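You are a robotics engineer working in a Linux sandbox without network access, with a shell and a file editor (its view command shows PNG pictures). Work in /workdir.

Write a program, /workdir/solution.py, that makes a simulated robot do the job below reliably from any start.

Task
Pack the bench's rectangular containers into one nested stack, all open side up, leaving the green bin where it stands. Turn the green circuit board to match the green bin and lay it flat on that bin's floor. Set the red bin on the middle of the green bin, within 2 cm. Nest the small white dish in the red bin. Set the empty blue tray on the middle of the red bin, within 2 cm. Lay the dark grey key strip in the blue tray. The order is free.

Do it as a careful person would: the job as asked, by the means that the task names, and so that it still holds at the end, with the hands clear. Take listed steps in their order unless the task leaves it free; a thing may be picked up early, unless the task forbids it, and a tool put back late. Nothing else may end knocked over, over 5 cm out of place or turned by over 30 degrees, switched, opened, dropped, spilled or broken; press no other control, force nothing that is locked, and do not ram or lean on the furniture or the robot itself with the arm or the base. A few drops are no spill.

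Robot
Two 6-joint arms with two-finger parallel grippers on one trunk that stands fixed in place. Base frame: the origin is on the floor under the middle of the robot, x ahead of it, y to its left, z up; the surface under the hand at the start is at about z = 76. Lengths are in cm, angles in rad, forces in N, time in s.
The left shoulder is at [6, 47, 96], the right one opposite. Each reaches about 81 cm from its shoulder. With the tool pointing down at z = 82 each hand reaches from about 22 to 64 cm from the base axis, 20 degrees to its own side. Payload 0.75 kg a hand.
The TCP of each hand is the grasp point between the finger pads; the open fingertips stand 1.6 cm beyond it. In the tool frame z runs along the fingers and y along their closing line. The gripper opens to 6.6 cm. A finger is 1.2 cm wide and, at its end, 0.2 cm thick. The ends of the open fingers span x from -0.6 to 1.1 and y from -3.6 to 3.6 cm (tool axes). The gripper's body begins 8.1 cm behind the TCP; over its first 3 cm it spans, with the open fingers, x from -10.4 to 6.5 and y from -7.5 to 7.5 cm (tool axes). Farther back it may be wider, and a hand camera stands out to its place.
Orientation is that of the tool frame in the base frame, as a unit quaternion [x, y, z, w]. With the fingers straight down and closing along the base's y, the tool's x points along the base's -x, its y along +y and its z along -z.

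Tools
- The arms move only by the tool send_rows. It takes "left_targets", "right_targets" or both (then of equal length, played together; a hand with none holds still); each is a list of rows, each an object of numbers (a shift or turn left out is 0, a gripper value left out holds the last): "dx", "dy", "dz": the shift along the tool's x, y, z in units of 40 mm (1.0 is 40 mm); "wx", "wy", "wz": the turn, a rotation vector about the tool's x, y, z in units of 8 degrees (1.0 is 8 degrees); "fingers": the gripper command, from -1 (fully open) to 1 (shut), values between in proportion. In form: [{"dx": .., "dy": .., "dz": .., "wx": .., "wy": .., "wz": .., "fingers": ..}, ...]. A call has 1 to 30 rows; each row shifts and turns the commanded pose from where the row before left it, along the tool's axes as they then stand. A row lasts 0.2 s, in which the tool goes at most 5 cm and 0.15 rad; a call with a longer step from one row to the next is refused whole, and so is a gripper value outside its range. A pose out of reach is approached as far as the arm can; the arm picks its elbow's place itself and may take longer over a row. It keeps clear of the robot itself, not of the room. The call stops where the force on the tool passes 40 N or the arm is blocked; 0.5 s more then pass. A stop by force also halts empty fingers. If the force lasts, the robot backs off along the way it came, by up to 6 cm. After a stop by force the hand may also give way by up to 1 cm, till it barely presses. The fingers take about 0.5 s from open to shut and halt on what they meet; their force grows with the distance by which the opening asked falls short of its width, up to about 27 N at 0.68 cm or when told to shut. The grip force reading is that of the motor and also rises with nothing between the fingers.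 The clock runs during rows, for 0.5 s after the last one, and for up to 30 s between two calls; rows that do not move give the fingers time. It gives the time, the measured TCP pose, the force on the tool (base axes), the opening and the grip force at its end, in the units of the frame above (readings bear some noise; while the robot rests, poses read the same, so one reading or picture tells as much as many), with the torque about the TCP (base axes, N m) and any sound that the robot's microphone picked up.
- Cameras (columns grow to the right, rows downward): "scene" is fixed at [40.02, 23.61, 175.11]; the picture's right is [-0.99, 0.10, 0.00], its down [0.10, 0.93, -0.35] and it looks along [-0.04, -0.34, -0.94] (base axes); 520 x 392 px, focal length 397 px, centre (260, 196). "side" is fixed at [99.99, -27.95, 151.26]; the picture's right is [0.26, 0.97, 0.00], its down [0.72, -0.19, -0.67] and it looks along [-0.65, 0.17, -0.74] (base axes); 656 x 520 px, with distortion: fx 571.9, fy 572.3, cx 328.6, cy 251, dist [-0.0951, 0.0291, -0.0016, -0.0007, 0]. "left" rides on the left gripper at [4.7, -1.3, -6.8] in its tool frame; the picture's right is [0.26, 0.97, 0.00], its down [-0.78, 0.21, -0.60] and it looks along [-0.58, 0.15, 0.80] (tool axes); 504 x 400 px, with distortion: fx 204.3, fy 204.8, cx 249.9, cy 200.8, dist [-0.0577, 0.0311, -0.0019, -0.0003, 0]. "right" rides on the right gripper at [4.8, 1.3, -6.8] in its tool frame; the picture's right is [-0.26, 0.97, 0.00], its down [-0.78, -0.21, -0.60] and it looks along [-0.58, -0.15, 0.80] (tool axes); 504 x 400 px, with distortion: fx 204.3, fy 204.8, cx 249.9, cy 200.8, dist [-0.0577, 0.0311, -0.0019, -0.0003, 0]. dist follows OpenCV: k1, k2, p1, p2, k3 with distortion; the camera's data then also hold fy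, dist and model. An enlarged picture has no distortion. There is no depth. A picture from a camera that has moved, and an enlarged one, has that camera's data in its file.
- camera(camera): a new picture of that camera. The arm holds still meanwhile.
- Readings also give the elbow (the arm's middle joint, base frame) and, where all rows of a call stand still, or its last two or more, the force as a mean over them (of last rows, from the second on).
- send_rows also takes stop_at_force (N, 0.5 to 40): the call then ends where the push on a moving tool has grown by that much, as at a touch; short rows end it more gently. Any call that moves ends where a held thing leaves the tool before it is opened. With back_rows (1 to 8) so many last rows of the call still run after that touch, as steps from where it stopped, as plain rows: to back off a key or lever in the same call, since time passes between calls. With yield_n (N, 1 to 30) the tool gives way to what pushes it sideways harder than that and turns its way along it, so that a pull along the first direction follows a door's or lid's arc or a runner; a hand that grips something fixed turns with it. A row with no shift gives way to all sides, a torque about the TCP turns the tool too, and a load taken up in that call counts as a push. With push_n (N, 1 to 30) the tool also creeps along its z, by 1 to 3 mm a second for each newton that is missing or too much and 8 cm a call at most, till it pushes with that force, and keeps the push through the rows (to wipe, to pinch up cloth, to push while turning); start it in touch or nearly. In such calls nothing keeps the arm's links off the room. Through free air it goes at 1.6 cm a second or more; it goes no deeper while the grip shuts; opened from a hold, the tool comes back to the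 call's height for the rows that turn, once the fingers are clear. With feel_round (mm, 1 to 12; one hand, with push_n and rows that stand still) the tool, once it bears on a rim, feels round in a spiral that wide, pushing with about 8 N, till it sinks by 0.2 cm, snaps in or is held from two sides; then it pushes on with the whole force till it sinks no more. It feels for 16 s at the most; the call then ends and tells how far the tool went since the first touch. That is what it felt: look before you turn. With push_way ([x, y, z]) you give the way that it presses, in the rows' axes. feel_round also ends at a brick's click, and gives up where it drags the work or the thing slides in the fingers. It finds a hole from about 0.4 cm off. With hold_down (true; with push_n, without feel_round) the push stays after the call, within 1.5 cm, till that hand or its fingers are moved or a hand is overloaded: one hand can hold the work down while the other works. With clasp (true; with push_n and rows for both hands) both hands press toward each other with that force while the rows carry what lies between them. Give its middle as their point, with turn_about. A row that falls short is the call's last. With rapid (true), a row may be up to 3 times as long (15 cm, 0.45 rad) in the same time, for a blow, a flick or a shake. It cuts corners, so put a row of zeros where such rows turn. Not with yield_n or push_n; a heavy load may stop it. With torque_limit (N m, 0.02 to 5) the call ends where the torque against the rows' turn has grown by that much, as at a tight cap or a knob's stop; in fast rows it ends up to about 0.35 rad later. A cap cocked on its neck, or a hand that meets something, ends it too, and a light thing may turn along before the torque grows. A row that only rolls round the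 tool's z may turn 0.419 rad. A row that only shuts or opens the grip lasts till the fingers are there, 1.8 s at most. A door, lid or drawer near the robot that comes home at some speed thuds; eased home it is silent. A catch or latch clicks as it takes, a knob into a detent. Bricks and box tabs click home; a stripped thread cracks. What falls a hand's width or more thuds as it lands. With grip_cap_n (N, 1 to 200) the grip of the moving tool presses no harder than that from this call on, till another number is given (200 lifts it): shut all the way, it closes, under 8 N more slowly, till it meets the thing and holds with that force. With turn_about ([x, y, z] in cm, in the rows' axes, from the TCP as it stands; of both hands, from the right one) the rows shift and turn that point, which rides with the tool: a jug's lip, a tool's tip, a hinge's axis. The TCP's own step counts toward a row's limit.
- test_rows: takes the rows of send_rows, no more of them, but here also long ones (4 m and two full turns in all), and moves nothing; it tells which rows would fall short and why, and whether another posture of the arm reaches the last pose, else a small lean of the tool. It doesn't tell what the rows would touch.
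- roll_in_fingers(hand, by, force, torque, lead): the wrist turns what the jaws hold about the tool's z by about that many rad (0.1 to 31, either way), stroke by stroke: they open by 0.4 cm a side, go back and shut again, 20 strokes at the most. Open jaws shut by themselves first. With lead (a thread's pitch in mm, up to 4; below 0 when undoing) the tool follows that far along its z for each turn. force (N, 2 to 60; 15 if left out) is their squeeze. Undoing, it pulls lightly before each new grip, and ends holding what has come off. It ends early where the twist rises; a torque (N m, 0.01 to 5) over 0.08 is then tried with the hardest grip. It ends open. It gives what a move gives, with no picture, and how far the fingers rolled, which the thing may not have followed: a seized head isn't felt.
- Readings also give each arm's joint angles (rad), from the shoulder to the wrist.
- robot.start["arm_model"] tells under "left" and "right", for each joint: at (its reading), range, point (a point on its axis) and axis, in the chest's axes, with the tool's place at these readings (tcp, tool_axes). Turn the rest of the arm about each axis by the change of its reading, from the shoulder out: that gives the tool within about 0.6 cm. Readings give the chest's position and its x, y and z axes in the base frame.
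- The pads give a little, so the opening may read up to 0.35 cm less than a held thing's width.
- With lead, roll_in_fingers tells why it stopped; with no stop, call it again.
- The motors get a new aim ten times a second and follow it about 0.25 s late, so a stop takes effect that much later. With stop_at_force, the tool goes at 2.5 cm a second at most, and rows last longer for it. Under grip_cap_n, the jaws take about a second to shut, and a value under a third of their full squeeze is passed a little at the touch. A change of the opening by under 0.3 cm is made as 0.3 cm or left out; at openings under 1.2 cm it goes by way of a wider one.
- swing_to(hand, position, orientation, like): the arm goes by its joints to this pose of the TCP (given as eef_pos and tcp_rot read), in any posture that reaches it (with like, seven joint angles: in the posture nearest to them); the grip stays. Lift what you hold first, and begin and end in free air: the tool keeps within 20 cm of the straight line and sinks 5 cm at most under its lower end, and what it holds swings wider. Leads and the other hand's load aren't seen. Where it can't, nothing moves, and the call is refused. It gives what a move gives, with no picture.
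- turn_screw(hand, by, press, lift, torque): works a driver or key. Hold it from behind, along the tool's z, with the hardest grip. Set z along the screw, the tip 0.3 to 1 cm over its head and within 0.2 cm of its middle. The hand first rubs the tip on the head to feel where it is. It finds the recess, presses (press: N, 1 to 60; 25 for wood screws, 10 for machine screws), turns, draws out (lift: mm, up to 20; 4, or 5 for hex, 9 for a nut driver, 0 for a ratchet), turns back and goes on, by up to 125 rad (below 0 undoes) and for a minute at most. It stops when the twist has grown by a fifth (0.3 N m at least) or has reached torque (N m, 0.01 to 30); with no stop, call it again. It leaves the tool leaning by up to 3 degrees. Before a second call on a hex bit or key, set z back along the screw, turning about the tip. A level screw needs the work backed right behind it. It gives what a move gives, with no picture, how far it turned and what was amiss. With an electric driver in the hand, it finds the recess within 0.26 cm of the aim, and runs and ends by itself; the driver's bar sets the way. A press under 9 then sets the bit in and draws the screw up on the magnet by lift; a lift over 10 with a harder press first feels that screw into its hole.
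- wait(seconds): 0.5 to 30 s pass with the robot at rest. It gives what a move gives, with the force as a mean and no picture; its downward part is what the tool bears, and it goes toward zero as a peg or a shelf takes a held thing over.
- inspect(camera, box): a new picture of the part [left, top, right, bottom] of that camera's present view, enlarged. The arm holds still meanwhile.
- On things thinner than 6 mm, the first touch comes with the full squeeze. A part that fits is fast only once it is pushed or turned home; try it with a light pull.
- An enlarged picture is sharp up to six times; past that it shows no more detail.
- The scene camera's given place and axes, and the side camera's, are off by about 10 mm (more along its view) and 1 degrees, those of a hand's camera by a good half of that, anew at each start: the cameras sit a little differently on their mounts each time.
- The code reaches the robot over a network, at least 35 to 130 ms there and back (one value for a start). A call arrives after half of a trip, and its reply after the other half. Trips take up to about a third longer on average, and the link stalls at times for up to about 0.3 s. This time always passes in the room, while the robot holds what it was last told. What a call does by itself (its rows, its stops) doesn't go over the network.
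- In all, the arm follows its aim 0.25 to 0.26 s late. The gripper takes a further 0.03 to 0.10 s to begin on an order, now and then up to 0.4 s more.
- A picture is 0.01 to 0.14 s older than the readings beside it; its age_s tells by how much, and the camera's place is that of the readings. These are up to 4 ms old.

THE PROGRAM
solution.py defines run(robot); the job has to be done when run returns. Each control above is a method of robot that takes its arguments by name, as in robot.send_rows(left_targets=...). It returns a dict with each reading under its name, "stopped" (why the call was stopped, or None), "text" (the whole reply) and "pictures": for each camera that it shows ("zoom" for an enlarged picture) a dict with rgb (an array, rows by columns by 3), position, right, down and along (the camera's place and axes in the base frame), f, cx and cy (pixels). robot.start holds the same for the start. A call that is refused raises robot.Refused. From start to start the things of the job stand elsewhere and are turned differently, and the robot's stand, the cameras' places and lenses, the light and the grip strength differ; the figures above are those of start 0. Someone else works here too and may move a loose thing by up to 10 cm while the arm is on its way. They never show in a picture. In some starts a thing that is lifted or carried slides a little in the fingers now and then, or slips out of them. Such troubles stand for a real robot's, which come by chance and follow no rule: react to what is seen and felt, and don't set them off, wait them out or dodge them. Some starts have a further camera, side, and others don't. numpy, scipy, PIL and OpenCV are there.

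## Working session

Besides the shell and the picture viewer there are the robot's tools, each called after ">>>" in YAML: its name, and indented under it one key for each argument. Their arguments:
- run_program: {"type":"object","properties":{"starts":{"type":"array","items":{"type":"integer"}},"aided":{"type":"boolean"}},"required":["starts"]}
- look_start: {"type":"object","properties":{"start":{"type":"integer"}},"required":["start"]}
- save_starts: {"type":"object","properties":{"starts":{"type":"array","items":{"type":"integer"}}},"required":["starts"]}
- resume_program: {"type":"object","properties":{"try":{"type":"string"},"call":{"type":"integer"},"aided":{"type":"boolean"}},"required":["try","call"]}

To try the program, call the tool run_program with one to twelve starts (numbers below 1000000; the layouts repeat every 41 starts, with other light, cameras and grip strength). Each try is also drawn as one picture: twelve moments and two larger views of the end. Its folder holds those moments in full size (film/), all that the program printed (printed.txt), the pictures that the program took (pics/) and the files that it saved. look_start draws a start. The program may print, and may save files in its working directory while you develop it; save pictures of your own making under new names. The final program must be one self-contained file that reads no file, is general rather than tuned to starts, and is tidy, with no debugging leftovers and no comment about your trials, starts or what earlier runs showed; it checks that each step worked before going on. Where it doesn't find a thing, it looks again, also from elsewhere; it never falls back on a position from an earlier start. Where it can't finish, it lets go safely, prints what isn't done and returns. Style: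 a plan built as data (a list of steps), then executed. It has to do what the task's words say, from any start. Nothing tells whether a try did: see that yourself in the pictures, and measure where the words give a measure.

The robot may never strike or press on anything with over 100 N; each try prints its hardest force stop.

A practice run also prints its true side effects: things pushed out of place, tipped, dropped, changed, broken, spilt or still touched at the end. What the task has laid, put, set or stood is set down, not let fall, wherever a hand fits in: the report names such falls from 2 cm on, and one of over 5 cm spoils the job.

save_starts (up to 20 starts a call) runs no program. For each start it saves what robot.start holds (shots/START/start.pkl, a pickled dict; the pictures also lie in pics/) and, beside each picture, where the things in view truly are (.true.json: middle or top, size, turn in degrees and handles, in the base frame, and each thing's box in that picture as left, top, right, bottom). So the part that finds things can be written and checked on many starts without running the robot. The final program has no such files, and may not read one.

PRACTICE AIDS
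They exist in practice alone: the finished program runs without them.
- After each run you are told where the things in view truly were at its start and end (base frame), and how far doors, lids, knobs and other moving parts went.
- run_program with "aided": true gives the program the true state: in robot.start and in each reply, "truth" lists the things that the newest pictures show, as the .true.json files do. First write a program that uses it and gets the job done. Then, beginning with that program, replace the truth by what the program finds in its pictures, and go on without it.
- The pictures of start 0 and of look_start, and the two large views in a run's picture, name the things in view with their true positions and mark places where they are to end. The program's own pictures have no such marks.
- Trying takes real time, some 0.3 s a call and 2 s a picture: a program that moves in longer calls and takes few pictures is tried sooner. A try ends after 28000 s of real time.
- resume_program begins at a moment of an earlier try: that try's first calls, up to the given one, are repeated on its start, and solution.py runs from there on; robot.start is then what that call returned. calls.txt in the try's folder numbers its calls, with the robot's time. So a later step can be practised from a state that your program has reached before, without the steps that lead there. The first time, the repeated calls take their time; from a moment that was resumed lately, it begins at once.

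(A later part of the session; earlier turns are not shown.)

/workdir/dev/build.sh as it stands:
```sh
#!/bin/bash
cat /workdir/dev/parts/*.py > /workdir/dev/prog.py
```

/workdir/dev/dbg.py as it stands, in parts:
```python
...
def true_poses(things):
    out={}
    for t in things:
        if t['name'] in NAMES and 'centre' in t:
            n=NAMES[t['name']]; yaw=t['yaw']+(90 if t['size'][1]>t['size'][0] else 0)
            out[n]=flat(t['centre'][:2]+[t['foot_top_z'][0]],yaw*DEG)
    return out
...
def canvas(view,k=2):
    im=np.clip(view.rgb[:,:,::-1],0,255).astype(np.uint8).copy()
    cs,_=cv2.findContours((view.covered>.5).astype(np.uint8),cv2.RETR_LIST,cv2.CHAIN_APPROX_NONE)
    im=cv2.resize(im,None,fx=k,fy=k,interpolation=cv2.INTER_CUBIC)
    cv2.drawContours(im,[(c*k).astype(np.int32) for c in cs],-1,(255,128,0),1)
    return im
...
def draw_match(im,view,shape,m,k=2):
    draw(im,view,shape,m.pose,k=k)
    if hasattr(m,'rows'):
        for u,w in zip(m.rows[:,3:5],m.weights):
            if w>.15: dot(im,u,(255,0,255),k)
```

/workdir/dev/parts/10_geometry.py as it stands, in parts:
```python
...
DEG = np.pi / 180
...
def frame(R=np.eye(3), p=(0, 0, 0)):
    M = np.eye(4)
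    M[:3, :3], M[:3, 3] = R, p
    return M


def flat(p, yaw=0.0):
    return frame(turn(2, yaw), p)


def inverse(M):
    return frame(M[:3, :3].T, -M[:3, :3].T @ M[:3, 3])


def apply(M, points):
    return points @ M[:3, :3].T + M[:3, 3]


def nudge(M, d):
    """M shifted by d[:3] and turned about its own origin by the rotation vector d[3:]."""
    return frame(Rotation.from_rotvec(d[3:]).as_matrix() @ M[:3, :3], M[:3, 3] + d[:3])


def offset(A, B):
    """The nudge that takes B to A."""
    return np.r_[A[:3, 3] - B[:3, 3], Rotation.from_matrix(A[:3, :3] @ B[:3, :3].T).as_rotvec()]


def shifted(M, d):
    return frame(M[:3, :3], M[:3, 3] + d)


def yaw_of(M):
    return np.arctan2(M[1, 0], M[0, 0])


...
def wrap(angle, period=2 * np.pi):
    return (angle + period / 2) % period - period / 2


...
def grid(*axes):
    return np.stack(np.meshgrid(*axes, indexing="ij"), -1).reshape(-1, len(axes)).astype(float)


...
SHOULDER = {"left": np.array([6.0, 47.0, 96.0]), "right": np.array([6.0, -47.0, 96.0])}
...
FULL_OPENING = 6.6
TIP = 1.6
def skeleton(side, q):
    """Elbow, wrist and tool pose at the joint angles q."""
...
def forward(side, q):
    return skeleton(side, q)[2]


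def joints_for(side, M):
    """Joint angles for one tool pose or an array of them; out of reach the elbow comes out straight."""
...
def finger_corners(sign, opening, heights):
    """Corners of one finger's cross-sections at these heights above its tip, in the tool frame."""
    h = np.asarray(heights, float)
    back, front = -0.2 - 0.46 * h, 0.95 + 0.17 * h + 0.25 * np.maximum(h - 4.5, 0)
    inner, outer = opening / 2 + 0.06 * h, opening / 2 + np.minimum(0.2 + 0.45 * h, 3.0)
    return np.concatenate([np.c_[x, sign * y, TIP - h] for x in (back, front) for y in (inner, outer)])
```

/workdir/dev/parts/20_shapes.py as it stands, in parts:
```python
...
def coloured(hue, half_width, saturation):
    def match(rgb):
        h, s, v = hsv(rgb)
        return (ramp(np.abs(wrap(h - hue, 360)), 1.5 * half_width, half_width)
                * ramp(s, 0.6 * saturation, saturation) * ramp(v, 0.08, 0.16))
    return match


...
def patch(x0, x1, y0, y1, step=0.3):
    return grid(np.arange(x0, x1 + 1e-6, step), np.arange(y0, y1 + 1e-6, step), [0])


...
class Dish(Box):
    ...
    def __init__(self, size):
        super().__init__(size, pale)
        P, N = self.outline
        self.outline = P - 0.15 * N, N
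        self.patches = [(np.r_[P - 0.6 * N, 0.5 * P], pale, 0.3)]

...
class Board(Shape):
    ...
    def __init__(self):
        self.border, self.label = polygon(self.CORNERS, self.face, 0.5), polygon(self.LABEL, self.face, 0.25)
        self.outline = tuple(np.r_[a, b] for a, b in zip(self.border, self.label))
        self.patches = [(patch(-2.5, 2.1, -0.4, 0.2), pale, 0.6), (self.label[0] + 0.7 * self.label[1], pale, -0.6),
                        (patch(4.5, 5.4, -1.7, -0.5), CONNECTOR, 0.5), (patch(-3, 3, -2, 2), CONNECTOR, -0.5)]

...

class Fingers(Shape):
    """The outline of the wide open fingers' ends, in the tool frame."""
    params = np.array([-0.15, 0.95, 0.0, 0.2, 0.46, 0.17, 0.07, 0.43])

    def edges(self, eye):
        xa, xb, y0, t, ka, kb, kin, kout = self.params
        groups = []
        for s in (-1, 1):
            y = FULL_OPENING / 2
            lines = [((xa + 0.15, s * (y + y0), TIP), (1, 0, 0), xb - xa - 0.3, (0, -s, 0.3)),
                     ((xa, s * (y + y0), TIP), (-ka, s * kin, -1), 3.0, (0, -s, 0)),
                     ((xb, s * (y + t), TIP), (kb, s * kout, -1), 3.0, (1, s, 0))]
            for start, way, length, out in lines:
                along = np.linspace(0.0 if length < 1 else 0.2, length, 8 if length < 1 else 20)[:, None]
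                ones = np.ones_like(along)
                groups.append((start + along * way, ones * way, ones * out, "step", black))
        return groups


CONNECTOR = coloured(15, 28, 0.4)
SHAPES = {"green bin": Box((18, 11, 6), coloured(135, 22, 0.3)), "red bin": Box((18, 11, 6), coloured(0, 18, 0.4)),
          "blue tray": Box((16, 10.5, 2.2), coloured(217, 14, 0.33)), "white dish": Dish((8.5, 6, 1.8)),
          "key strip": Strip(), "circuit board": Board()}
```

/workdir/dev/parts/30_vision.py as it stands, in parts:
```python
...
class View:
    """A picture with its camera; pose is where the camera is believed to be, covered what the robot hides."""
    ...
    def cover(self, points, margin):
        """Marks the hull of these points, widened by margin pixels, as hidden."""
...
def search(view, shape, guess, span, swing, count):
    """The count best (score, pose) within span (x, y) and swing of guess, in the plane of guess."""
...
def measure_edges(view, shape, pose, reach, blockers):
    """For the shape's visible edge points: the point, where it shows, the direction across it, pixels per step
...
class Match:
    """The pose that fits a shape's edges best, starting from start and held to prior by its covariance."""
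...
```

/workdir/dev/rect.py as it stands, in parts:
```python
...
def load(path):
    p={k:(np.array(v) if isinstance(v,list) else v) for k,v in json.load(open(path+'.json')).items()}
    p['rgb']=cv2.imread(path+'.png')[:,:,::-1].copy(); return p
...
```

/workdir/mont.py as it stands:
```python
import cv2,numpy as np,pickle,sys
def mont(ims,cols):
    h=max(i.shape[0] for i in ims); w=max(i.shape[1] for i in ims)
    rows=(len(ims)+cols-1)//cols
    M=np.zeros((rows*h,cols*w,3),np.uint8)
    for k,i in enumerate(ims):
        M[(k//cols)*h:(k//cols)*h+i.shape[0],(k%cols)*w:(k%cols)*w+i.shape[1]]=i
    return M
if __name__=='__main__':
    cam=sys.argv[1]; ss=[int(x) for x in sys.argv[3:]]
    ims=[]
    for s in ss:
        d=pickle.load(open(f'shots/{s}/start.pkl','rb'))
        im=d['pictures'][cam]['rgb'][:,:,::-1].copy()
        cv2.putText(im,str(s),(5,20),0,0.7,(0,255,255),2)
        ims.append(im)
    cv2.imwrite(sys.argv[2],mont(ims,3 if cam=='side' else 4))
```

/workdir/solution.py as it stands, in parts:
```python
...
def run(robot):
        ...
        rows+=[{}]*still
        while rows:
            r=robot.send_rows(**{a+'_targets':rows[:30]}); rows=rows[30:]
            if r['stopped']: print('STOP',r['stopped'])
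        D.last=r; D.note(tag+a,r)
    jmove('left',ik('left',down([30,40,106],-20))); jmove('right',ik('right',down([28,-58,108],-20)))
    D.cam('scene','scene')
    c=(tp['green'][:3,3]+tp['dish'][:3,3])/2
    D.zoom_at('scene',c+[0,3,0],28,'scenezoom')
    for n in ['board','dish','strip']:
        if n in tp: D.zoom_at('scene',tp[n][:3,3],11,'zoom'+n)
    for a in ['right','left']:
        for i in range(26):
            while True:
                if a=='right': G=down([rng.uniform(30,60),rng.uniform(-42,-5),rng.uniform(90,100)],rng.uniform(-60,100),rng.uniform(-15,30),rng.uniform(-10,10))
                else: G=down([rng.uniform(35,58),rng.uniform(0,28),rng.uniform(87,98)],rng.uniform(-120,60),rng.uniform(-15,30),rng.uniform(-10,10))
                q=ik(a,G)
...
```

```bash
cd /workdir/dev/parts
python - <<'E'
import re
s=open('20_shapes.py').read()
a=s.index('class Fingers'); b=s.index('CONNECTOR = ')
s=s[:a]+'''class Fingers(Shape):
    """The outline of the wide open fingers' ends, in the tool frame."""

    def edges(self, eye):
        groups, ones = [], np.ones((14, 1))
        for s in (-1, 1):
            inner, outer = s * (FULL_OPENING / 2 - 0.045), s * (FULL_OPENING / 2 + 0.2)
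            for start, way, length, out in [((-0.1, inner, TIP), (1, 0, 0), 0.8, (0, -s, 0.3)),
                                            ((-0.107, inner, TIP), (-0.341, s * 0.09, -1), 3.0, (0, -s, 0)),
                                            ((0.853, outer, TIP), (0.214, s * 0.403, -1), 3.0, (1, s, 0))]:
                groups.append((start + np.linspace(0.15, length, 14)[:, None] * way, ones * way, ones * out, "step", black))
        return groups


'''+s[b:]
open('20_shapes.py','w').write(s)
s=open('10_geometry.py').read()
s=s.replace('''back, front = -0.2 - 0.46 * h, 0.95 + 0.17 * h + 0.25 * np.maximum(h - 4.5, 0)
    inner, outer = opening / 2 + 0.06 * h, opening / 2 + np.minimum(0.2 + 0.45 * h, 3.0)''','''back, front = -0.1 - 0.42 * h, 0.85 + 0.22 * h + 0.25 * np.maximum(h - 4.5, 0)
    inner, outer = opening / 2 + 0.06 * h, opening / 2 + np.minimum(0.2 + 0.42 * h, 3.0)''')
open('10_geometry.py','w').write(s)
E
cat > 40_world.py <<'E'

# ---------------------------------------------------------------- what is believed about the robot and the things

BENCH = 76.0
FINGERS = Fingers()


def spread(shift, height, tilt, yaw):
    return np.diag([shift, shift, height, tilt * DEG, tilt * DEG, yaw * DEG]) ** 2


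def tool_reading(reply, side):
    return frame(Rotation.from_quat(reply[side + "_tcp_rot"]).as_matrix(), reply[side + "_eef_pos"])


class World:
    """A Kalman filter over the scene camera's error, each arm's errors (six joint offsets, a shift of its base,
    its camera's mount) and the pose of each thing, which is kept in the tool frame while a hand holds it."""

    def __init__(self, start):
        arm = np.r_[np.array([0.7, 0.7, 0.9, 2, 2.5, 3]) * DEG, 0.6, 0.6, 0.6, 0.5, 0.5, 0.6, np.full(3, 0.4 * DEG)]
        sigmas = {"scene": np.r_[1.2, 1.2, 1.8, np.full(3, DEG)], "left": arm, "right": arm}
        sigmas.update({name: np.ones(6) for name in SHAPES})
        ends = np.cumsum([len(s) for s in sigmas.values()])
        self.slot = {key: np.arange(end - len(s), end) for (key, s), end in zip(sigmas.items(), ends)}
        self.x, self.P = np.zeros(ends[-1]), np.diag(np.concatenate(list(sigmas.values())) ** 2)
        self.mount = {side: inverse(tool_reading(start, side)) @ View(side, start["pictures"][side]).read for side in SHOULDER}
        self.q = {side: joints_for(side, tool_reading(start, side)) for side in SHOULDER}
        self.opening = {side: start[side + "_width"] for side in SHOULDER}
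        self.anchor, self.holder = {}, {}

    def tool(self, side, x=None):
        error = (self.x if x is None else x)[self.slot[side]]
        return shifted(forward(side, self.q[side] + error[:6]), error[6:9])

    def joints_to_reach(self, side, poses):
        """The joint readings at which the tool truly stands at these poses."""
        error, poses = self.x[self.slot[side]], poses.copy()
        poses[..., :3, 3] -= error[6:9]
        return joints_for(side, poses) - error[:6]

    def camera(self, view, x=None):
        error = (self.x if x is None else x)[self.slot[view.camera]]
        if view.camera == "scene":
            return nudge(view.read, error)
        return self.tool(view.camera, x) @ nudge(self.mount[view.camera], error[9:])

    def pose(self, name, x=None):
        if name in SHOULDER:
            return self.tool(name, x)
        M = nudge(self.anchor[name], (self.x if x is None else x)[self.slot[name]])
        return self.tool(self.holder[name], x) @ M if self.holder[name] else M

    def put(self, name, pose, covariance, holder=None):
        """Forgets what was known of a thing and starts again from this pose."""
        k = self.slot[name]
        self.x[k], self.P[k], self.P[:, k] = 0, 0, 0
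        self.P[np.ix_(k, k)] = covariance
        self.anchor[name], self.holder[name] = inverse(self.tool(holder)) @ pose if holder else pose, holder

    def forget(self, name):
        self.anchor.pop(name, None)

    def moved_arm(self, side, q):
        """Takes a new joint reading; the arm's errors drift a little with its posture."""
        k = self.slot[side][:9]
        drift = np.r_[np.array([0.04, 0.04, 0.06, 0.15, 0.15, 0.15]) * DEG, 0.04, 0.04, 0.04]
        self.P[k, k] += drift ** 2 * min(np.abs(q - self.q[side]).max() / 0.5, 1)
        self.q[side] = q

    def open_view(self, camera, picture):
        view = View(camera, picture)
        if camera in SHOULDER:
            self.moved_arm(camera, joints_for(camera, view.read @ inverse(self.mount[camera])))
        self.cover_robot(view)
        return view

    def cover_robot(self, view):
        view.pose = self.camera(view)
        view.covered[:] = 0
        cube = grid(*[[-1, 1]] * 3)
        for side, shoulder in SHOULDER.items():
            tool, (elbow, wrist, _) = self.tool(side), skeleton(side, self.q[side])
            for sign, heights in itertools.product((-1, 1), ([0, 4.5], [4.5, 7])):
                view.cover(apply(tool, finger_corners(sign, self.opening[side], heights)), 4)
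            if side != view.camera:
                view.cover(apply(tool, grid([-10.4, 6.5], [-3, 3], [-6, -14])), 2)
                view.cover(apply(tool, grid([-3, 2.5], [-7.5, 7.5], [-7, -14])), 2)
                for a, b in ((shoulder, elbow), (elbow, wrist), (wrist, wrist + 8 * tool[:3, 2])):
                    view.cover(np.r_[a + 3 * cube, b + 3 * cube], 2)

    def relative(self, view, name):
        """Where the thing should show (in the base frame, the camera taken as fixed), how that changes with the
        state, and its covariance."""
        view.pose, prior = self.camera(view), self.pose(name)
        H = np.zeros((6, len(self.x)))
        for i in np.concatenate([self.slot[key] for key in {view.camera, name, self.holder.get(name) or name}]):
            x = self.x.copy()
            x[i] += 1e-4
            H[:, i] = offset(view.pose @ inverse(self.camera(view, x)) @ self.pose(name, x), prior) / 1e-4
        return prior, H, H @ self.P @ H.T + spread(0.02, 0.02, 0.1, 0.1)

    def blockers(self, name):
        return [(SHAPES[other], self.pose(other)) for other in self.anchor if other != name and SHAPES[other].wall]

    def absorb(self, view, name, match):
        """Updates the state by a match, made in a view whose pose is still the one it was matched with."""
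        in_camera = inverse(view.pose) @ match.pose
        prior, H, S = self.relative(view, name)
        gain = self.P @ H.T @ np.linalg.inv(S)
        after = np.linalg.inv(np.linalg.inv(S) + match.information)
        A, floor = match.information, np.linalg.inv(spread(0.03, 0.04, 0.25, 0.15))
        kept = np.linalg.inv(np.linalg.inv(S) + A - A @ np.linalg.solve(A + floor, A))
        wanted = kept @ (np.eye(6) - A @ np.linalg.inv(A + floor)) @ np.linalg.solve(after, offset(match.pose, prior))
        in_camera = inverse(view.pose) @ nudge(prior, wanted)
        for _ in range(2):
            self.x += gain @ offset(view.pose @ in_camera, view.pose @ inverse(self.camera(view)) @ self.pose(name))
        self.P -= gain @ (S - kept) @ gain.T
        view.pose = self.camera(view)

    def see_fingers(self, view):
        """Finds how a hand's camera sits on its mount, from the open fingers in its picture."""
        prior, _, S = self.relative(view, view.camera)
        starts = [shifted(prior, view.pose[:3, :3] @ d) for d in grid([-0.8, 0, 0.8], [-0.8, 0, 0.8], [0])]
        covered, view.covered = view.covered, np.zeros_like(view.covered)
        best = max((Match(view, FINGERS, start, prior, S, reaches=(24, 14, 8, 4)) for start in starts),
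                   key=lambda m: m.support)
        view.covered = covered
        if best.support < 0.55 or best.surprise > 30:
            return False
        self.absorb(view, view.camera, best)
        self.cover_robot(view)
        return True

    def match(self, view, name):
        """The best match of a thing that is consistent with what is believed."""
        shape, (prior, _, S) = SHAPES[name], self.relative(view, name)
        span, swing = 3 * np.sqrt(max(S[0, 0], S[1, 1])), 3 * np.sqrt(S[5, 5])
        starts = [prior]
        if span > 0.6:
            starts += [pose for _, pose in search(view, shape, prior, (span + 0.5, span + 0.5), swing, 2)]
        matches = [Match(view, shape, start, prior, S, self.blockers(name)) for start in starts]
        return max(matches, key=lambda m: m.support - 0.004 * m.surprise)

E
cd ..; ./build.sh
cat > t_scene.py <<'E'
from dbg import *
import time
res={n:[] for n in SHAPES}
for s in map(int,sys.argv[1:]):
    d=pickle.load(open(f'/workdir/shots/{s}/start.pkl','rb'))
    import glob
    tr=[]
    for f in glob.glob(f'/workdir/shots/{s}/pics/*.true.json'):
        j=json.load(open(f)); tr+=j if isinstance(j,list) else j['things']
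    tp=true_poses(tr); W=World(d); v=W.open_view('scene',d['pictures']['scene']); im=canvas(v); line=f'{s:2d} '
    t0=time.time()
    for n,sh in SHAPES.items():
        c=search(v,sh,flat([47,-8,76 if n!='circuit board' else 75.5]),(27,50),np.pi,3)
        ms=[Match(v,sh,p,p,spread(1,1.5,1.5,6)) for sc,p in c]
        ok=[n in tp and np.hypot(*(m.pose-tp[n])[:2,3])<4.5 and abs(wrap(yaw_of(m.pose)-yaw_of(tp[n]),sh.period))<.1 for m in ms]
        line+=' | '+' '.join(f"{'*' if o else ' '}{sc:.2f}/{m.support:.2f}" for o,(sc,p),m in list(zip(ok,c,ms))[:2])+('' if ok[0] else f' !!{n[:5]}')
        draw_match(im,v,sh,ms[0])
    print(line,f'{time.time()-t0:.1f}s'); cv2.imwrite(f'/workdir/viz/sc{s}.png',im)
E
python t_scene.py 0 1 2 3 4 5 6 7
```

```text
 0  | *1.27/0.67 *1.05/0.67 | *1.37/0.66 *1.08/0.21 | *0.98/0.61  0.88/0.27 | *1.00/0.43  0.77/0.20 | *1.10/0.87 *1.06/0.58 | *1.45/0.49  1.09/0.19 5.8s
 1  | *1.25/0.66 *0.90/0.48 | *1.31/0.68 *1.06/0.21 | *1.38/0.71 *0.93/0.45 | *0.92/0.60  0.80/0.03 | *1.25/0.78 *1.02/0.53 | *1.41/0.57  0.99/0.23 5.6s
 2  | *1.40/0.77 *1.07/0.78 | *1.47/0.60 *1.02/0.25 | *1.49/0.85 *0.91/0.85 | *0.84/0.55  0.80/0.24 | *1.34/0.79 *1.07/0.59 | *1.29/0.45  1.25/0.30 5.4s
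 3  | *1.35/0.74 *1.10/0.36 | *1.31/0.59 *1.09/0.59 | *1.44/0.80 *0.95/0.76 |  0.83/0.39  0.80/0.16 !!white | *1.33/0.85 *1.01/0.57 |  1.24/0.35  1.14/0.33 !!circu 5.5s
 4  | *1.19/0.71 *0.93/0.70 | *1.34/0.58 *0.99/0.58 | *1.47/0.73 *0.97/0.72 |  0.84/0.35 *0.83/0.45 !!white | *1.29/0.83 *1.05/0.81 | *1.28/0.44  0.94/0.19 5.6s
 5  | *1.22/0.51 *0.97/0.33 | *1.34/0.65 *1.09/0.65 | *1.48/0.74 *1.11/0.74 | *0.92/0.45  0.79/0.08 | *1.29/0.81 *1.08/0.58 | *1.19/0.35  1.03/0.21 5.8s
 6  | *1.20/0.58 *0.91/0.16 | *1.29/0.76 *1.09/0.22 | *1.49/0.88 *0.95/0.88 | *0.99/0.60  0.77/0.11 | *1.28/0.89 *1.06/0.66 | *1.46/0.53  1.11/0.25 5.4s
 7  | *1.10/0.49 *0.85/0.49 | *1.12/0.43 *0.99/0.42 | *1.12/0.62  1.00/0.34 |  0.95/0.06 *0.90/0.46 !!white | *0.82/0.84 *0.81/0.46 | *1.41/0.43  0.95/0.35 5.3s
```

```bash
cd /workdir/dev; export OMP_NUM_THREADS=1 OPENBLAS_NUM_THREADS=1; (python t_scene.py $(seq 8 33) > /tmp/a.txt &  python t_scene.py $(seq 34 59) > /tmp/b.txt; wait); cat /tmp/a.txt /tmp/b.txt | grep '!!'
```

```text
 8  | *1.43/0.85 *0.94/0.85 | *1.37/0.68 *0.98/0.25 | *1.48/0.85 *1.08/0.84 | *0.96/0.78  0.79/0.21 | *1.27/0.69 *1.00/0.52 |  1.00/0.20  0.93/0.19 !!circu 5.5s
10  | *1.39/0.86 *0.93/0.86 | *1.44/0.77 *0.91/0.77 | *1.38/0.59 *0.88/0.26 |  0.84/0.15  0.79/0.27 !!white | *1.22/0.69 *1.03/0.56 | *1.17/0.35  1.01/0.23 5.1s
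11  | *1.48/0.83 *0.92/0.81 | *1.49/0.69 *0.97/0.53 | *1.41/0.58 *0.91/0.58 | *0.98/0.59  0.83/0.06 | *1.23/0.65 *1.05/0.48 |  0.99/0.20  0.98/0.17 !!circu 5.0s
14  | *1.08/0.53 *1.05/0.18 | *0.79/0.59  0.76/0.00 | *1.38/0.76 *0.96/0.45 | *0.96/0.78  0.76/0.25 | *1.35/0.84 *1.13/0.64 |  1.21/0.24  1.06/0.18 !!circu 5.3s
19  | *1.33/0.72  1.01/0.21 | *1.32/0.68 *1.09/0.68 | *1.39/0.66 *0.95/0.72 |  0.89/0.21 *0.86/0.34 !!white | *1.24/0.85 *1.01/0.63 | *1.35/0.51  1.04/0.13 5.2s
20  | *1.23/0.85 *1.08/0.85 | *1.43/0.84 *1.14/0.83 | *1.37/0.86 *0.93/0.86 |  0.74/0.26  0.73/0.22 !!white | *1.14/0.59 *0.88/0.46 |  1.15/0.25  1.12/0.28 !!circu 5.1s
22  | *1.41/0.83 *1.11/0.42 | *1.33/0.67 *1.11/0.66 | *1.10/0.83 *0.91/0.43 |  0.98/0.16 *0.90/0.31 !!white | *1.29/0.76 *1.07/0.56 | *1.35/0.43  0.93/0.33 5.2s
23  | *1.33/0.61 *1.03/0.21 | *1.36/0.55 *1.05/0.19 | *1.43/0.85 *0.95/0.85 |  0.80/0.09  0.79/0.02 !!white | *1.30/0.85 *1.08/0.61 | *1.34/0.50  0.98/0.22 5.1s
26  | *1.20/0.70 *0.97/0.69 | *1.29/0.62  1.04/0.21 | *1.45/0.60 *0.90/0.58 |  0.86/0.41  0.83/0.13 !!white | *1.30/0.81 *1.05/0.76 | *1.38/0.47  1.22/0.29 5.0s
31  | *1.31/0.56 *1.06/0.41 | *1.33/0.49 *0.98/0.29 | *1.45/0.68 *0.94/0.68 | *0.85/0.65  0.84/0.05 | *1.35/0.80 *1.07/0.58 |  0.98/0.09  0.97/0.10 !!circu 5.5s
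32  | *1.45/0.83 *0.94/0.83 | *1.37/0.70 *0.98/0.21 | *1.42/0.76 *0.93/0.45 |  0.79/0.14  0.75/0.08 !!white | *1.26/0.52 *0.98/0.39 | *1.12/0.51  0.96/0.15 5.6s
37  | *1.25/0.60 *0.90/0.60 | *1.17/0.58 *1.04/0.59 | *1.41/0.71 *0.90/0.71 |  0.84/0.11  0.72/0.12 !!white | *0.93/0.28  0.80/0.43 |  1.00/0.24  0.97/0.25 !!circu 5.2s
39  | *1.30/0.74 *1.03/0.73 | *1.27/0.72 *1.04/0.18 | *1.41/0.59 *0.93/0.30 |  1.01/0.20 *0.96/0.36 !!white | *1.24/0.81 *1.03/0.72 | *1.43/0.52  1.06/0.25 5.5s
40  | *1.45/0.77 *1.01/0.44 | *1.15/0.60 *0.99/0.21 | *1.45/0.73 *1.01/0.78 | *0.93/0.53  0.79/0.23 | *1.29/0.70 *1.00/0.47 |  1.13/0.20  1.10/0.19 !!circu 5.4s
43  | *1.46/0.74 *0.98/0.47 | *1.46/0.83 *0.97/0.76 | *1.44/0.81 *0.91/0.81 |  0.87/0.07  0.79/0.04 !!white | *1.38/0.84 *1.10/0.61 | *1.29/0.40  1.06/0.22 5.1s
49  | *1.39/0.86 *0.90/0.46 | *1.45/0.82 *1.05/0.77 | *1.43/0.83 *1.05/0.84 |  0.81/0.10 *0.77/0.50 !!white | *1.19/0.63 *0.99/0.47 |  0.96/0.30  0.96/0.12 !!circu 5.2s
51  | *1.24/0.71 *0.91/0.22 | *1.22/0.64 *1.03/0.21 | *1.42/0.73 *0.96/0.74 |  0.80/0.17  0.75/0.02 !!white | *1.26/0.81 *1.00/0.53 |  0.93/0.18  0.91/0.21 !!circu 5.1s
55  | *0.92/0.56 *0.87/0.56 | *0.87/0.64 *0.66/0.15 | *1.16/0.85 *0.93/0.85 | *0.87/0.41  0.81/0.22 |  0.77/0.23  0.75/0.32 !!key s | *1.24/0.45  0.87/0.33 5.7s
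58  | *1.37/0.73 *1.06/0.21 | *1.10/0.18 *1.10/0.71 | *1.43/0.76 *0.94/0.47 |  0.83/0.12  0.83/0.21 !!white | *1.19/0.60 *0.92/0.43 | *1.31/0.55  0.95/0.23 5.6s
59  | *1.30/0.72 *0.91/0.42 | *1.48/0.81 *1.05/0.81 | *1.48/0.84 *1.06/0.42 |  0.88/0.09  0.83/0.29 !!white | *1.36/0.79 *1.06/0.50 |  0.97/0.17  0.96/0.15 !!circu 5.6s
```

```bash
cd /workdir/dev/parts
python - <<'E'
s=open('20_shapes.py').read()
s=s.replace("self.patches = [(np.r_[P - 0.6 * N, 0.5 * P], pale, 0.3)]","self.patches = [(np.r_[P - 0.6 * N, 0.5 * P], pale, 1.0)]")
s=s.replace("""(patch(4.5, 5.4, -1.7, -0.5), CONNECTOR, 0.5), (patch(-3, 3, -2, 2), CONNECTOR, -0.5)]""","""(patch(4.5, 5.4, -1.7, -0.5), CONNECTOR, 0.6), (patch(-4, 3.5, -2.4, 2.4), CONNECTOR, -0.6),
                        (self.border[0] - 0.6 * self.border[1], LACQUER, 0.4)]""")
s=s.replace("CONNECTOR = coloured(15, 28, 0.4)","CONNECTOR, LACQUER = coloured(15, 28, 0.4), coloured(150, 25, 0.25)")
open('20_shapes.py','w').write(s)
E
cd ..; ./build.sh
cat > t_ekf.py <<'E'
from dbg import *
import time
def short(n): return n.split()[0][:5]
for s in map(int,sys.argv[1:]):
    L=pickle.load(open(f'/workdir/runs/006_start{s}/log.pkl','rb')); tp=true_poses(L[0]['r']['truth']); W=World(L[0]['r']); ims=[]
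    print('start',s)
    for e in L:
        if 'left_eef_pos' in e['r']:
            for a in SHOULDER: W.moved_arm(a,joints_for(a,tool_reading(e['r'],a))); W.opening[a]=e['r'][a+'_width']
        if e['tag']=='scene':
            v=W.open_view('scene',e['r']['pictures']['scene']); line='scene '
            for n,sh in SHAPES.items():
                z=76 if n!='circuit board' else 75.5
                c=search(v,sh,flat([47,-8,z]),(27,50),np.pi,4); ms=[Match(v,sh,p,p,spread(1,1.5,1.5,6)) for sc,p in c]
                k=int(np.argmax([m.support for m in ms])); m=ms[k]; line+=f' {short(n)} #{k} {c[k][0]:.2f}/{m.support:.2f}'
                W.put(n,flat([*m.pose[:2,3],z],yaw_of(m.pose)),spread(2,0.1 if z==76 else .4,0.5 if z==76 else 1.5,5))
                W.absorb(v,n,W.match(v,n))
            print(line)
        elif e['tag'].startswith('zoom') or e['tag'] in('scenezoom','survey'):
            (cam,p),=e['r']['pictures'].items(); v=W.open_view('scene' if cam=='zoom' else cam,p); line=f'{cam:5s}'
            if cam!='zoom' and W.opening[cam]>6.5: line+=f' fing {W.see_fingers(v)!s:5}'
            im=canvas(v); t0=time.time()
            vis={n:measure_edges(v,SHAPES[n],W.pose(n),2,W.blockers(n))[1] for n in SHAPES}
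            for n in sorted(SHAPES,key=lambda n:-vis[n]*SHAPES[n].size[1]):
                if vis[n]<.25: continue
                m=W.match(v,n); d=offset(m.pose,W.pose(n)); ok=m.support>.3 and m.surprise<30
                line+=f" {short(n)}{'' if ok else '!!'} v{m.visible:.1f} s{m.support:.2f} m{m.surprise:.0f} d{np.linalg.norm(d[:3]):.2f}"
                draw_match(im,v,SHAPES[n],m)
                if ok: W.absorb(v,n,m)
            ims.append(cv2.resize(im,(756,600)))
            if cam!='zoom' or len(sys.argv)==2: print(line)
    for a in SHOULDER: x=W.x[W.slot[a]]; print(a,x[:6]/DEG,x[6:12],x[12:]/DEG)
    print({short(n):np.r_[offset(W.pose(n),tp[n])[:3],wrap(yaw_of(W.pose(n))-yaw_of(tp[n]),SHAPES[n].period)/DEG].round(1).tolist() for n in tp})
    cv2.imwrite(f'/workdir/viz/ekf{s}.png',mont(ims[4:],4))
E
time python t_ekf.py 1; python t_ekf.py 2 11
```

```text
start 1
scene  green #0 1.25/0.67 red #0 1.30/0.67 blue #0 1.45/0.73 white #0 1.62/0.60 key #0 1.26/0.82 circu #0 1.92/0.57
zoom  red v1.0 s0.58 m5 d0.09 green v0.8 s0.59 m5 d0.18 white v1.0 s0.83 m0 d0.06 blue v0.5 s0.70 m1 d0.10 key v1.0 s0.75 m0 d0.01
zoom  circu v0.9 s0.88 m0 d0.21
zoom  white v1.0 s0.87 m0 d0.05
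zoom  key v1.0 s0.77 m0 d0.01
right fing True  red v0.9 s0.53 m5 d1.64 green v0.6 s0.49 m1 d0.17 white v0.4 s0.54 m1 d0.13
right fing True  red v0.9 s0.52 m8 d0.55 white v0.8 s0.77 m5 d0.30 green v0.4 s0.40 m2 d0.02
right fing True  green v0.9 s0.51 m3 d0.32 red v0.5 s0.77 m6 d0.19 key v0.8 s0.80 m7 d0.41
right blue v0.9 s0.64 m5 d0.52 red v0.7 s0.51 m3 d0.18 green v0.6 s0.58 m1 d0.04 white v0.7 s0.73 m1 d0.08 key v1.0 s0.76 m0 d0.00
right green v0.8 s0.57 m2 d0.22 blue v0.6 s0.67 m1 d0.04 key v0.6 s0.73 m1 d0.05
right green v0.8 s0.46 m3 d0.28 key v0.5 s0.83 m4 d0.16
left  fing True  circu v0.9 s0.55 m3 d1.53
left  fing True  circu v1.0 s0.63 m1 d0.21
left  fing True  blue v0.9 s0.44 m4 d0.78 red v0.8 s0.54 m4 d0.43 green v0.8 s0.35 m2 d0.07 white v0.6 s0.38 m1 d0.09 key v0.4 s0.48 m0 d0.02
left  green v0.9 s0.37 m1 d0.07 circu v0.8 s0.75 m6 d0.27 blue v0.4 s0.51 m6 d0.16 red v0.4 s0.47 m1 d0.07
left  circu v0.9 s0.72 m0 d0.03 blue v0.3 s0.42 m0 d0.05
left  circu v0.3 s0.71 m0 d0.04
left [ 0.49 -0.25  0.91 -1.78 -1.7  -3.07] [ 0.35  0.57  0.58 -0.08 -0.39 -0.15] [0.05 0.33 0.09]
right [-1.01  0.08 -0.36  4.51 -1.32 -2.28] [-0.15 -0.72  0.31  0.36  0.28  0.19] [-0.75 -0.26  0.14]
{'circu': [0.5, 0.4, 0.4, -0.3], 'red': [0.5, -0.2, 0.1, -0.0], 'green': [0.5, 0.1, 0.1, -0.1], 'white': [0.4, -0.1, -0.1, -0.1], 'blue': [0.7, 0.2, -0.0, 0.1], 'key': [0.5, 0.0, -0.1, 0.1]}
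start 2
scene  green #2 0.93/0.77 red #3 0.89/0.61 blue #1 0.92/0.86 white #0 1.66/0.56 key #0 1.32/0.79 circu #0 1.76/0.47
right fing True  red v0.9 s0.54 m7 d1.94 green v0.3 s0.41 m10 d0.31 white v0.2 s0.78 m1 d0.11
right fing False red v0.4 s0.63 m3 d0.42 white v0.8 s0.78 m4 d0.18
right fing True  red v0.9 s0.56 m3 d0.26 green v0.7 s0.56 m2 d0.12 white v0.8 s0.56 m1 d0.07
right green v0.6 s0.49 m1 d0.21 white v1.0 s0.60 m1 d0.08 red v0.5 s0.58 m1 d0.07 blue v0.5 s0.40 m0 d0.07 key v0.5 s0.65 m1 d0.08
right green v1.0 s0.54 m1 d0.15 red v0.8 s0.59 m1 d0.06 white v1.0 s0.72 m0 d0.04 blue v0.5 s0.40 m1 d0.08 circu v0.5 s0.49 m0 d0.08 key v0.9 s0.69 m0 d0.02
right red v0.8 s0.55 m2 d0.14 white v1.0 s0.56 m2 d0.12 key v0.8 s0.74 m0 d0.07
left  fing True  circu v1.0 s0.38 m2 d1.71 blue v0.4 s0.47 m3 d0.66 key!! v0.1 s0.02 m0 d0.02
left  fing True  circu v1.0 s0.33 m1 d0.20 blue v0.3 s0.37 m1 d0.09 key v0.4 s0.60 m2 d0.27
left  fing False blue v1.0 s0.38 m5 d0.48 white v1.0 s0.46 m2 d0.23 green!! v0.3 s0.24 m0 d0.04 red!! v0.3 s0.26 m0 d0.07 key v1.0 s0.68 m0 d0.06
left  white v1.0 s0.43 m0 d0.11 red v0.5 s0.34 m2 d0.16 blue v0.5 s0.30 m0 d0.05 green v0.4 s0.36 m1 d0.04 circu v0.4 s0.61 m1 d0.11 key v1.0 s0.70 m0 d0.04
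left  circu v0.8 s0.44 m0 d0.09 blue v0.3 s0.44 m0 d0.06 key v1.0 s0.67 m0 d0.05
left  blue!! v0.5 s0.20 m1 d0.11 circu v0.7 s0.55 m2 d0.23
left [0.   0.08 0.5  0.74 1.64 0.93] [ 0.53  0.34  0.6   0.33  0.12 -0.59] [-0.18  0.32  0.09]
right [ 1.29  0.41 -0.36 -4.37  1.56 -2.8 ] [ 0.48  0.55  0.3   1.33  0.45 -0.58] [ 0.01  0.53 -0.22]
{'circu': [-0.1, 0.6, 0.3, -0.3], 'red': [0.0, 0.3, 0.1, -0.0], 'green': [-0.0, 0.2, 0.0, -0.3], 'white': [-0.1, 0.3, -0.0, 0.1], 'blue': [0.0, 0.4, -0.0, 0.0], 'key': [-0.1, 0.3, -0.0, 0.2]}
start 11
scene  green #0 1.48/0.84 red #0 1.51/0.78 blue #0 1.42/0.59 white #0 1.67/0.61 key #0 1.27/0.67 circu #0 1.29/0.40
right fing True  red v1.0 s0.46 m1 d0.55 white v1.0 s0.58 m3 d0.38 green v0.4 s0.43 m4 d0.11
right fing False red v0.7 s0.51 m3 d0.37 white v1.0 s0.71 m2 d0.16 green v0.5 s0.35 m2 d0.07
right fing True  red v0.9 s0.50 m5 d0.42 green v0.6 s0.30 m2 d0.13 white v1.0 s0.72 m2 d0.10 key v1.0 s0.54 m1 d0.15
right green v0.7 s0.60 m2 d0.33 white v1.0 s0.49 m2 d0.12 red v0.5 s0.51 m1 d0.05 blue v0.3 s0.51 m4 d0.20 key v1.0 s0.70 m1 d0.08
right green v1.0 s0.43 m2 d0.12 red v0.6 s0.42 m3 d0.11 circu v0.9 s0.44 m1 d0.19 blue v0.3 s0.65 m1 d0.07 white v0.3 s0.55 m1 d0.05 key v0.8 s0.72 m0 d0.04
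right red v0.8 s0.52 m2 d0.21 green v0.5 s0.35 m4 d0.18 white v0.7 s0.51 m1 d0.05 key v0.7 s0.57 m2 d0.10
left  fing True  circu v0.9 s0.31 m3 d1.31 blue v0.8 s0.37 m24 d2.17
left  fing True  circu v1.0 s0.41 m5 d0.53 blue v0.5 s0.45 m1 d0.08 key v0.4 s0.56 m1 d0.35
left  fing True  blue v1.0 s0.52 m4 d0.26 green v0.7 s0.47 m1 d0.14 red v0.6 s0.50 m2 d0.14 white v0.7 s0.53 m0 d0.02 key v0.8 s0.55 m1 d0.05
left  green v0.7 s0.41 m1 d0.12 blue v0.7 s0.40 m2 d0.06 red v0.7 s0.47 m2 d0.12 white v0.5 s0.40 m0 d0.03 key v0.3 s0.54 m0 d0.01
left  blue v0.8 s0.49 m1 d0.13 green v0.3 s0.45 m1 d0.10 key v0.6 s0.54 m0 d0.01
left  blue v0.6 s0.31 m4 d0.36
left [ 2.02 -0.18 -0.29 -8.02 -0.92 -1.11] [ 0.31  0.83  0.47 -0.13  0.35  0.24] [ 0.1  -0.02  0.43]
right [-0.24  0.25 -0.85 -0.73 -0.6   2.56] [-0.5  -0.56  0.18  0.47  0.49 -0.19] [-0.82  0.33  0.15]
{'circu': [0.4, -0.3, 0.1, -0.4], 'red': [0.2, -0.8, 0.1, -0.2], 'green': [0.2, -0.8, 0.1, -0.5], 'white': [-0.0, -0.9, -0.1, 0.3], 'blue': [0.3, -0.5, -0.1, -0.1], 'key': [0.0, -0.6, -0.1, -0.7]}
real	0m9.446s
user	0m11.311s
sys	0m0.223s
```

```bash
cd /workdir; python -c "
import cv2
a=cv2.imread('viz/ekf11.png'); b=cv2.imread('viz/ekf2.png')
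import numpy as np
cv2.imwrite('viz/t.png',np.vstack([np.hstack([a[0:450,1512:2268],a[600:1050,0:756]]),np.hstack([a[600:1050,1512:2268],b[1200:1650,0:756]])]))"
```

```text
(no output)
```

View /workdir/viz/t.png

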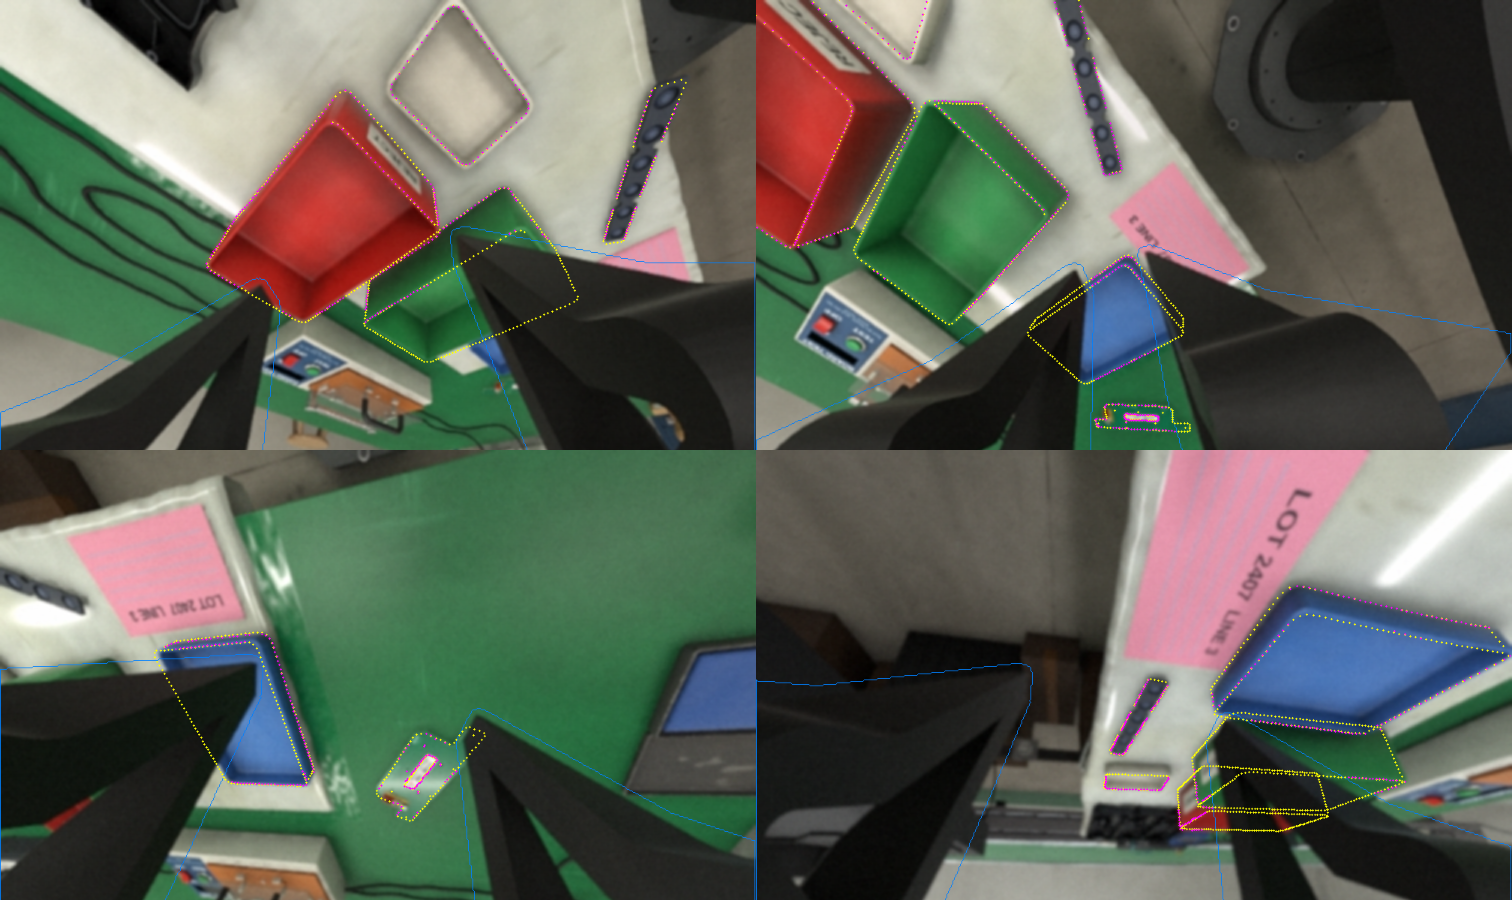

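```bash
cd /workdir/dev; cat > t_fric2.py <<'E'
from dbg import *
D=[]
for s in (1,2,3,4,5,11):
    L=pickle.load(open(f'/workdir/runs/006_start{s}/log.pkl','rb'))
    for a in SHOULDER:
        prev=None
        for e in L:
            if e['tag'] in('big'+a,'small'+a):
                qc=joints_for(a,e['cmd'][a]); q=joints_for(a,tool_reading(e['r'],a))
                if e['tag'].startswith('small'): D.append((s,a,qc,q,np.sign(qc-prev)))
                prev=qc
def lever(a,q):
    e,w,M=skeleton(a,q); d=np.array([np.cos(q[0]),np.sin(q[0]),0]); c=w+10*M[:3,2]
    return np.array([0,(c-SHOULDER[a])@d,(c-e)@d,0,(c-w)@d,0])
keys=sorted({(d[0],d[1]) for d in D})
for j in range(6):
    y=np.array([(d[2]-d[3])[j] for d in D])*1e3; dr=np.array([d[4][j] for d in D]); g=np.array([lever(d[1],d[3])[j] for d in D])
    O=np.array([[k==(d[0],d[1]) for k in keys] for d in D],float)
    for nm,A in (('glob',np.c_[np.ones(len(y)),g,dr,dr*g]),('perarm',np.c_[O,g,dr,dr*g])):
        c=np.linalg.lstsq(A,y,rcond=None)[0]; print(j,nm,c[-4:] if nm=='glob' else c[-3:],'res',(y-A@c).std().round(1),'g',g.mean().round(1),g.std().round(1))
    A=np.c_[O,O*dr[:,None],g,dr*(g-g.mean())]; c=np.linalg.lstsq(A,y,rcond=None)[0]; print('   h per arm',c[12:24].round(0),'res',(y-A@c).std().round(1))
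E
python t_fric2.py
```

```text
0 glob [1.75 0.   2.78 0.  ] res 3.4 g 0.0 0.0
0 perarm [0.   2.78 0.  ] res 2.9 g 0.0 0.0
   h per arm [3. 3. 3. 4. 3. 2. 4. 2. 2. 3. 2. 3.] res 2.8
1 glob [12.55 -0.5  -0.1   0.44] res 7.3 g 46.1 7.5
1 perarm [-0.68 -1.    0.46] res 4.8 g 46.1 7.5
   h per arm [18. 19. 21. 20. 22. 20. 20. 21. 22. 20. 18. 20.] res 4.6
2 glob [-5.55  0.18  9.95 -0.03] res 7.3 g 29.4 1.9
2 perarm [ 0.24 10.12 -0.04] res 6.9 g 29.4 1.9
   h per arm [ 9. 10.  9.  9. 10.  8. 12.  7.  9.  9.  9.  7.] res 6.8
3 glob [1.91 0.   3.83 0.  ] res 10.7 g 0.0 0.0
3 perarm [0.   3.85 0.  ] res 5.7 g 0.0 0.0
   h per arm [4. 4. 2. 5. 5. 4. 4. 5. 3. 4. 3. 5.] res 5.6
4 glob [-1.31  0.12  4.4   0.51] res 5.6 g 1.1 1.6
4 perarm [0.3  4.33 0.46] res 5.3 g 1.1 1.6
   h per arm [5. 3. 6. 3. 4. 5. 4. 3. 6. 5. 7. 6.] res 5.1
5 glob [1.84 0.   3.08 0.  ] res 7.0 g 0.0 0.0
5 perarm [0.   3.27 0.  ] res 5.2 g 0.0 0.0
   h per arm [4. 3. 3. 2. 4. 3. 4. 3. 2. 3. 4. 3.] res 5.2
```

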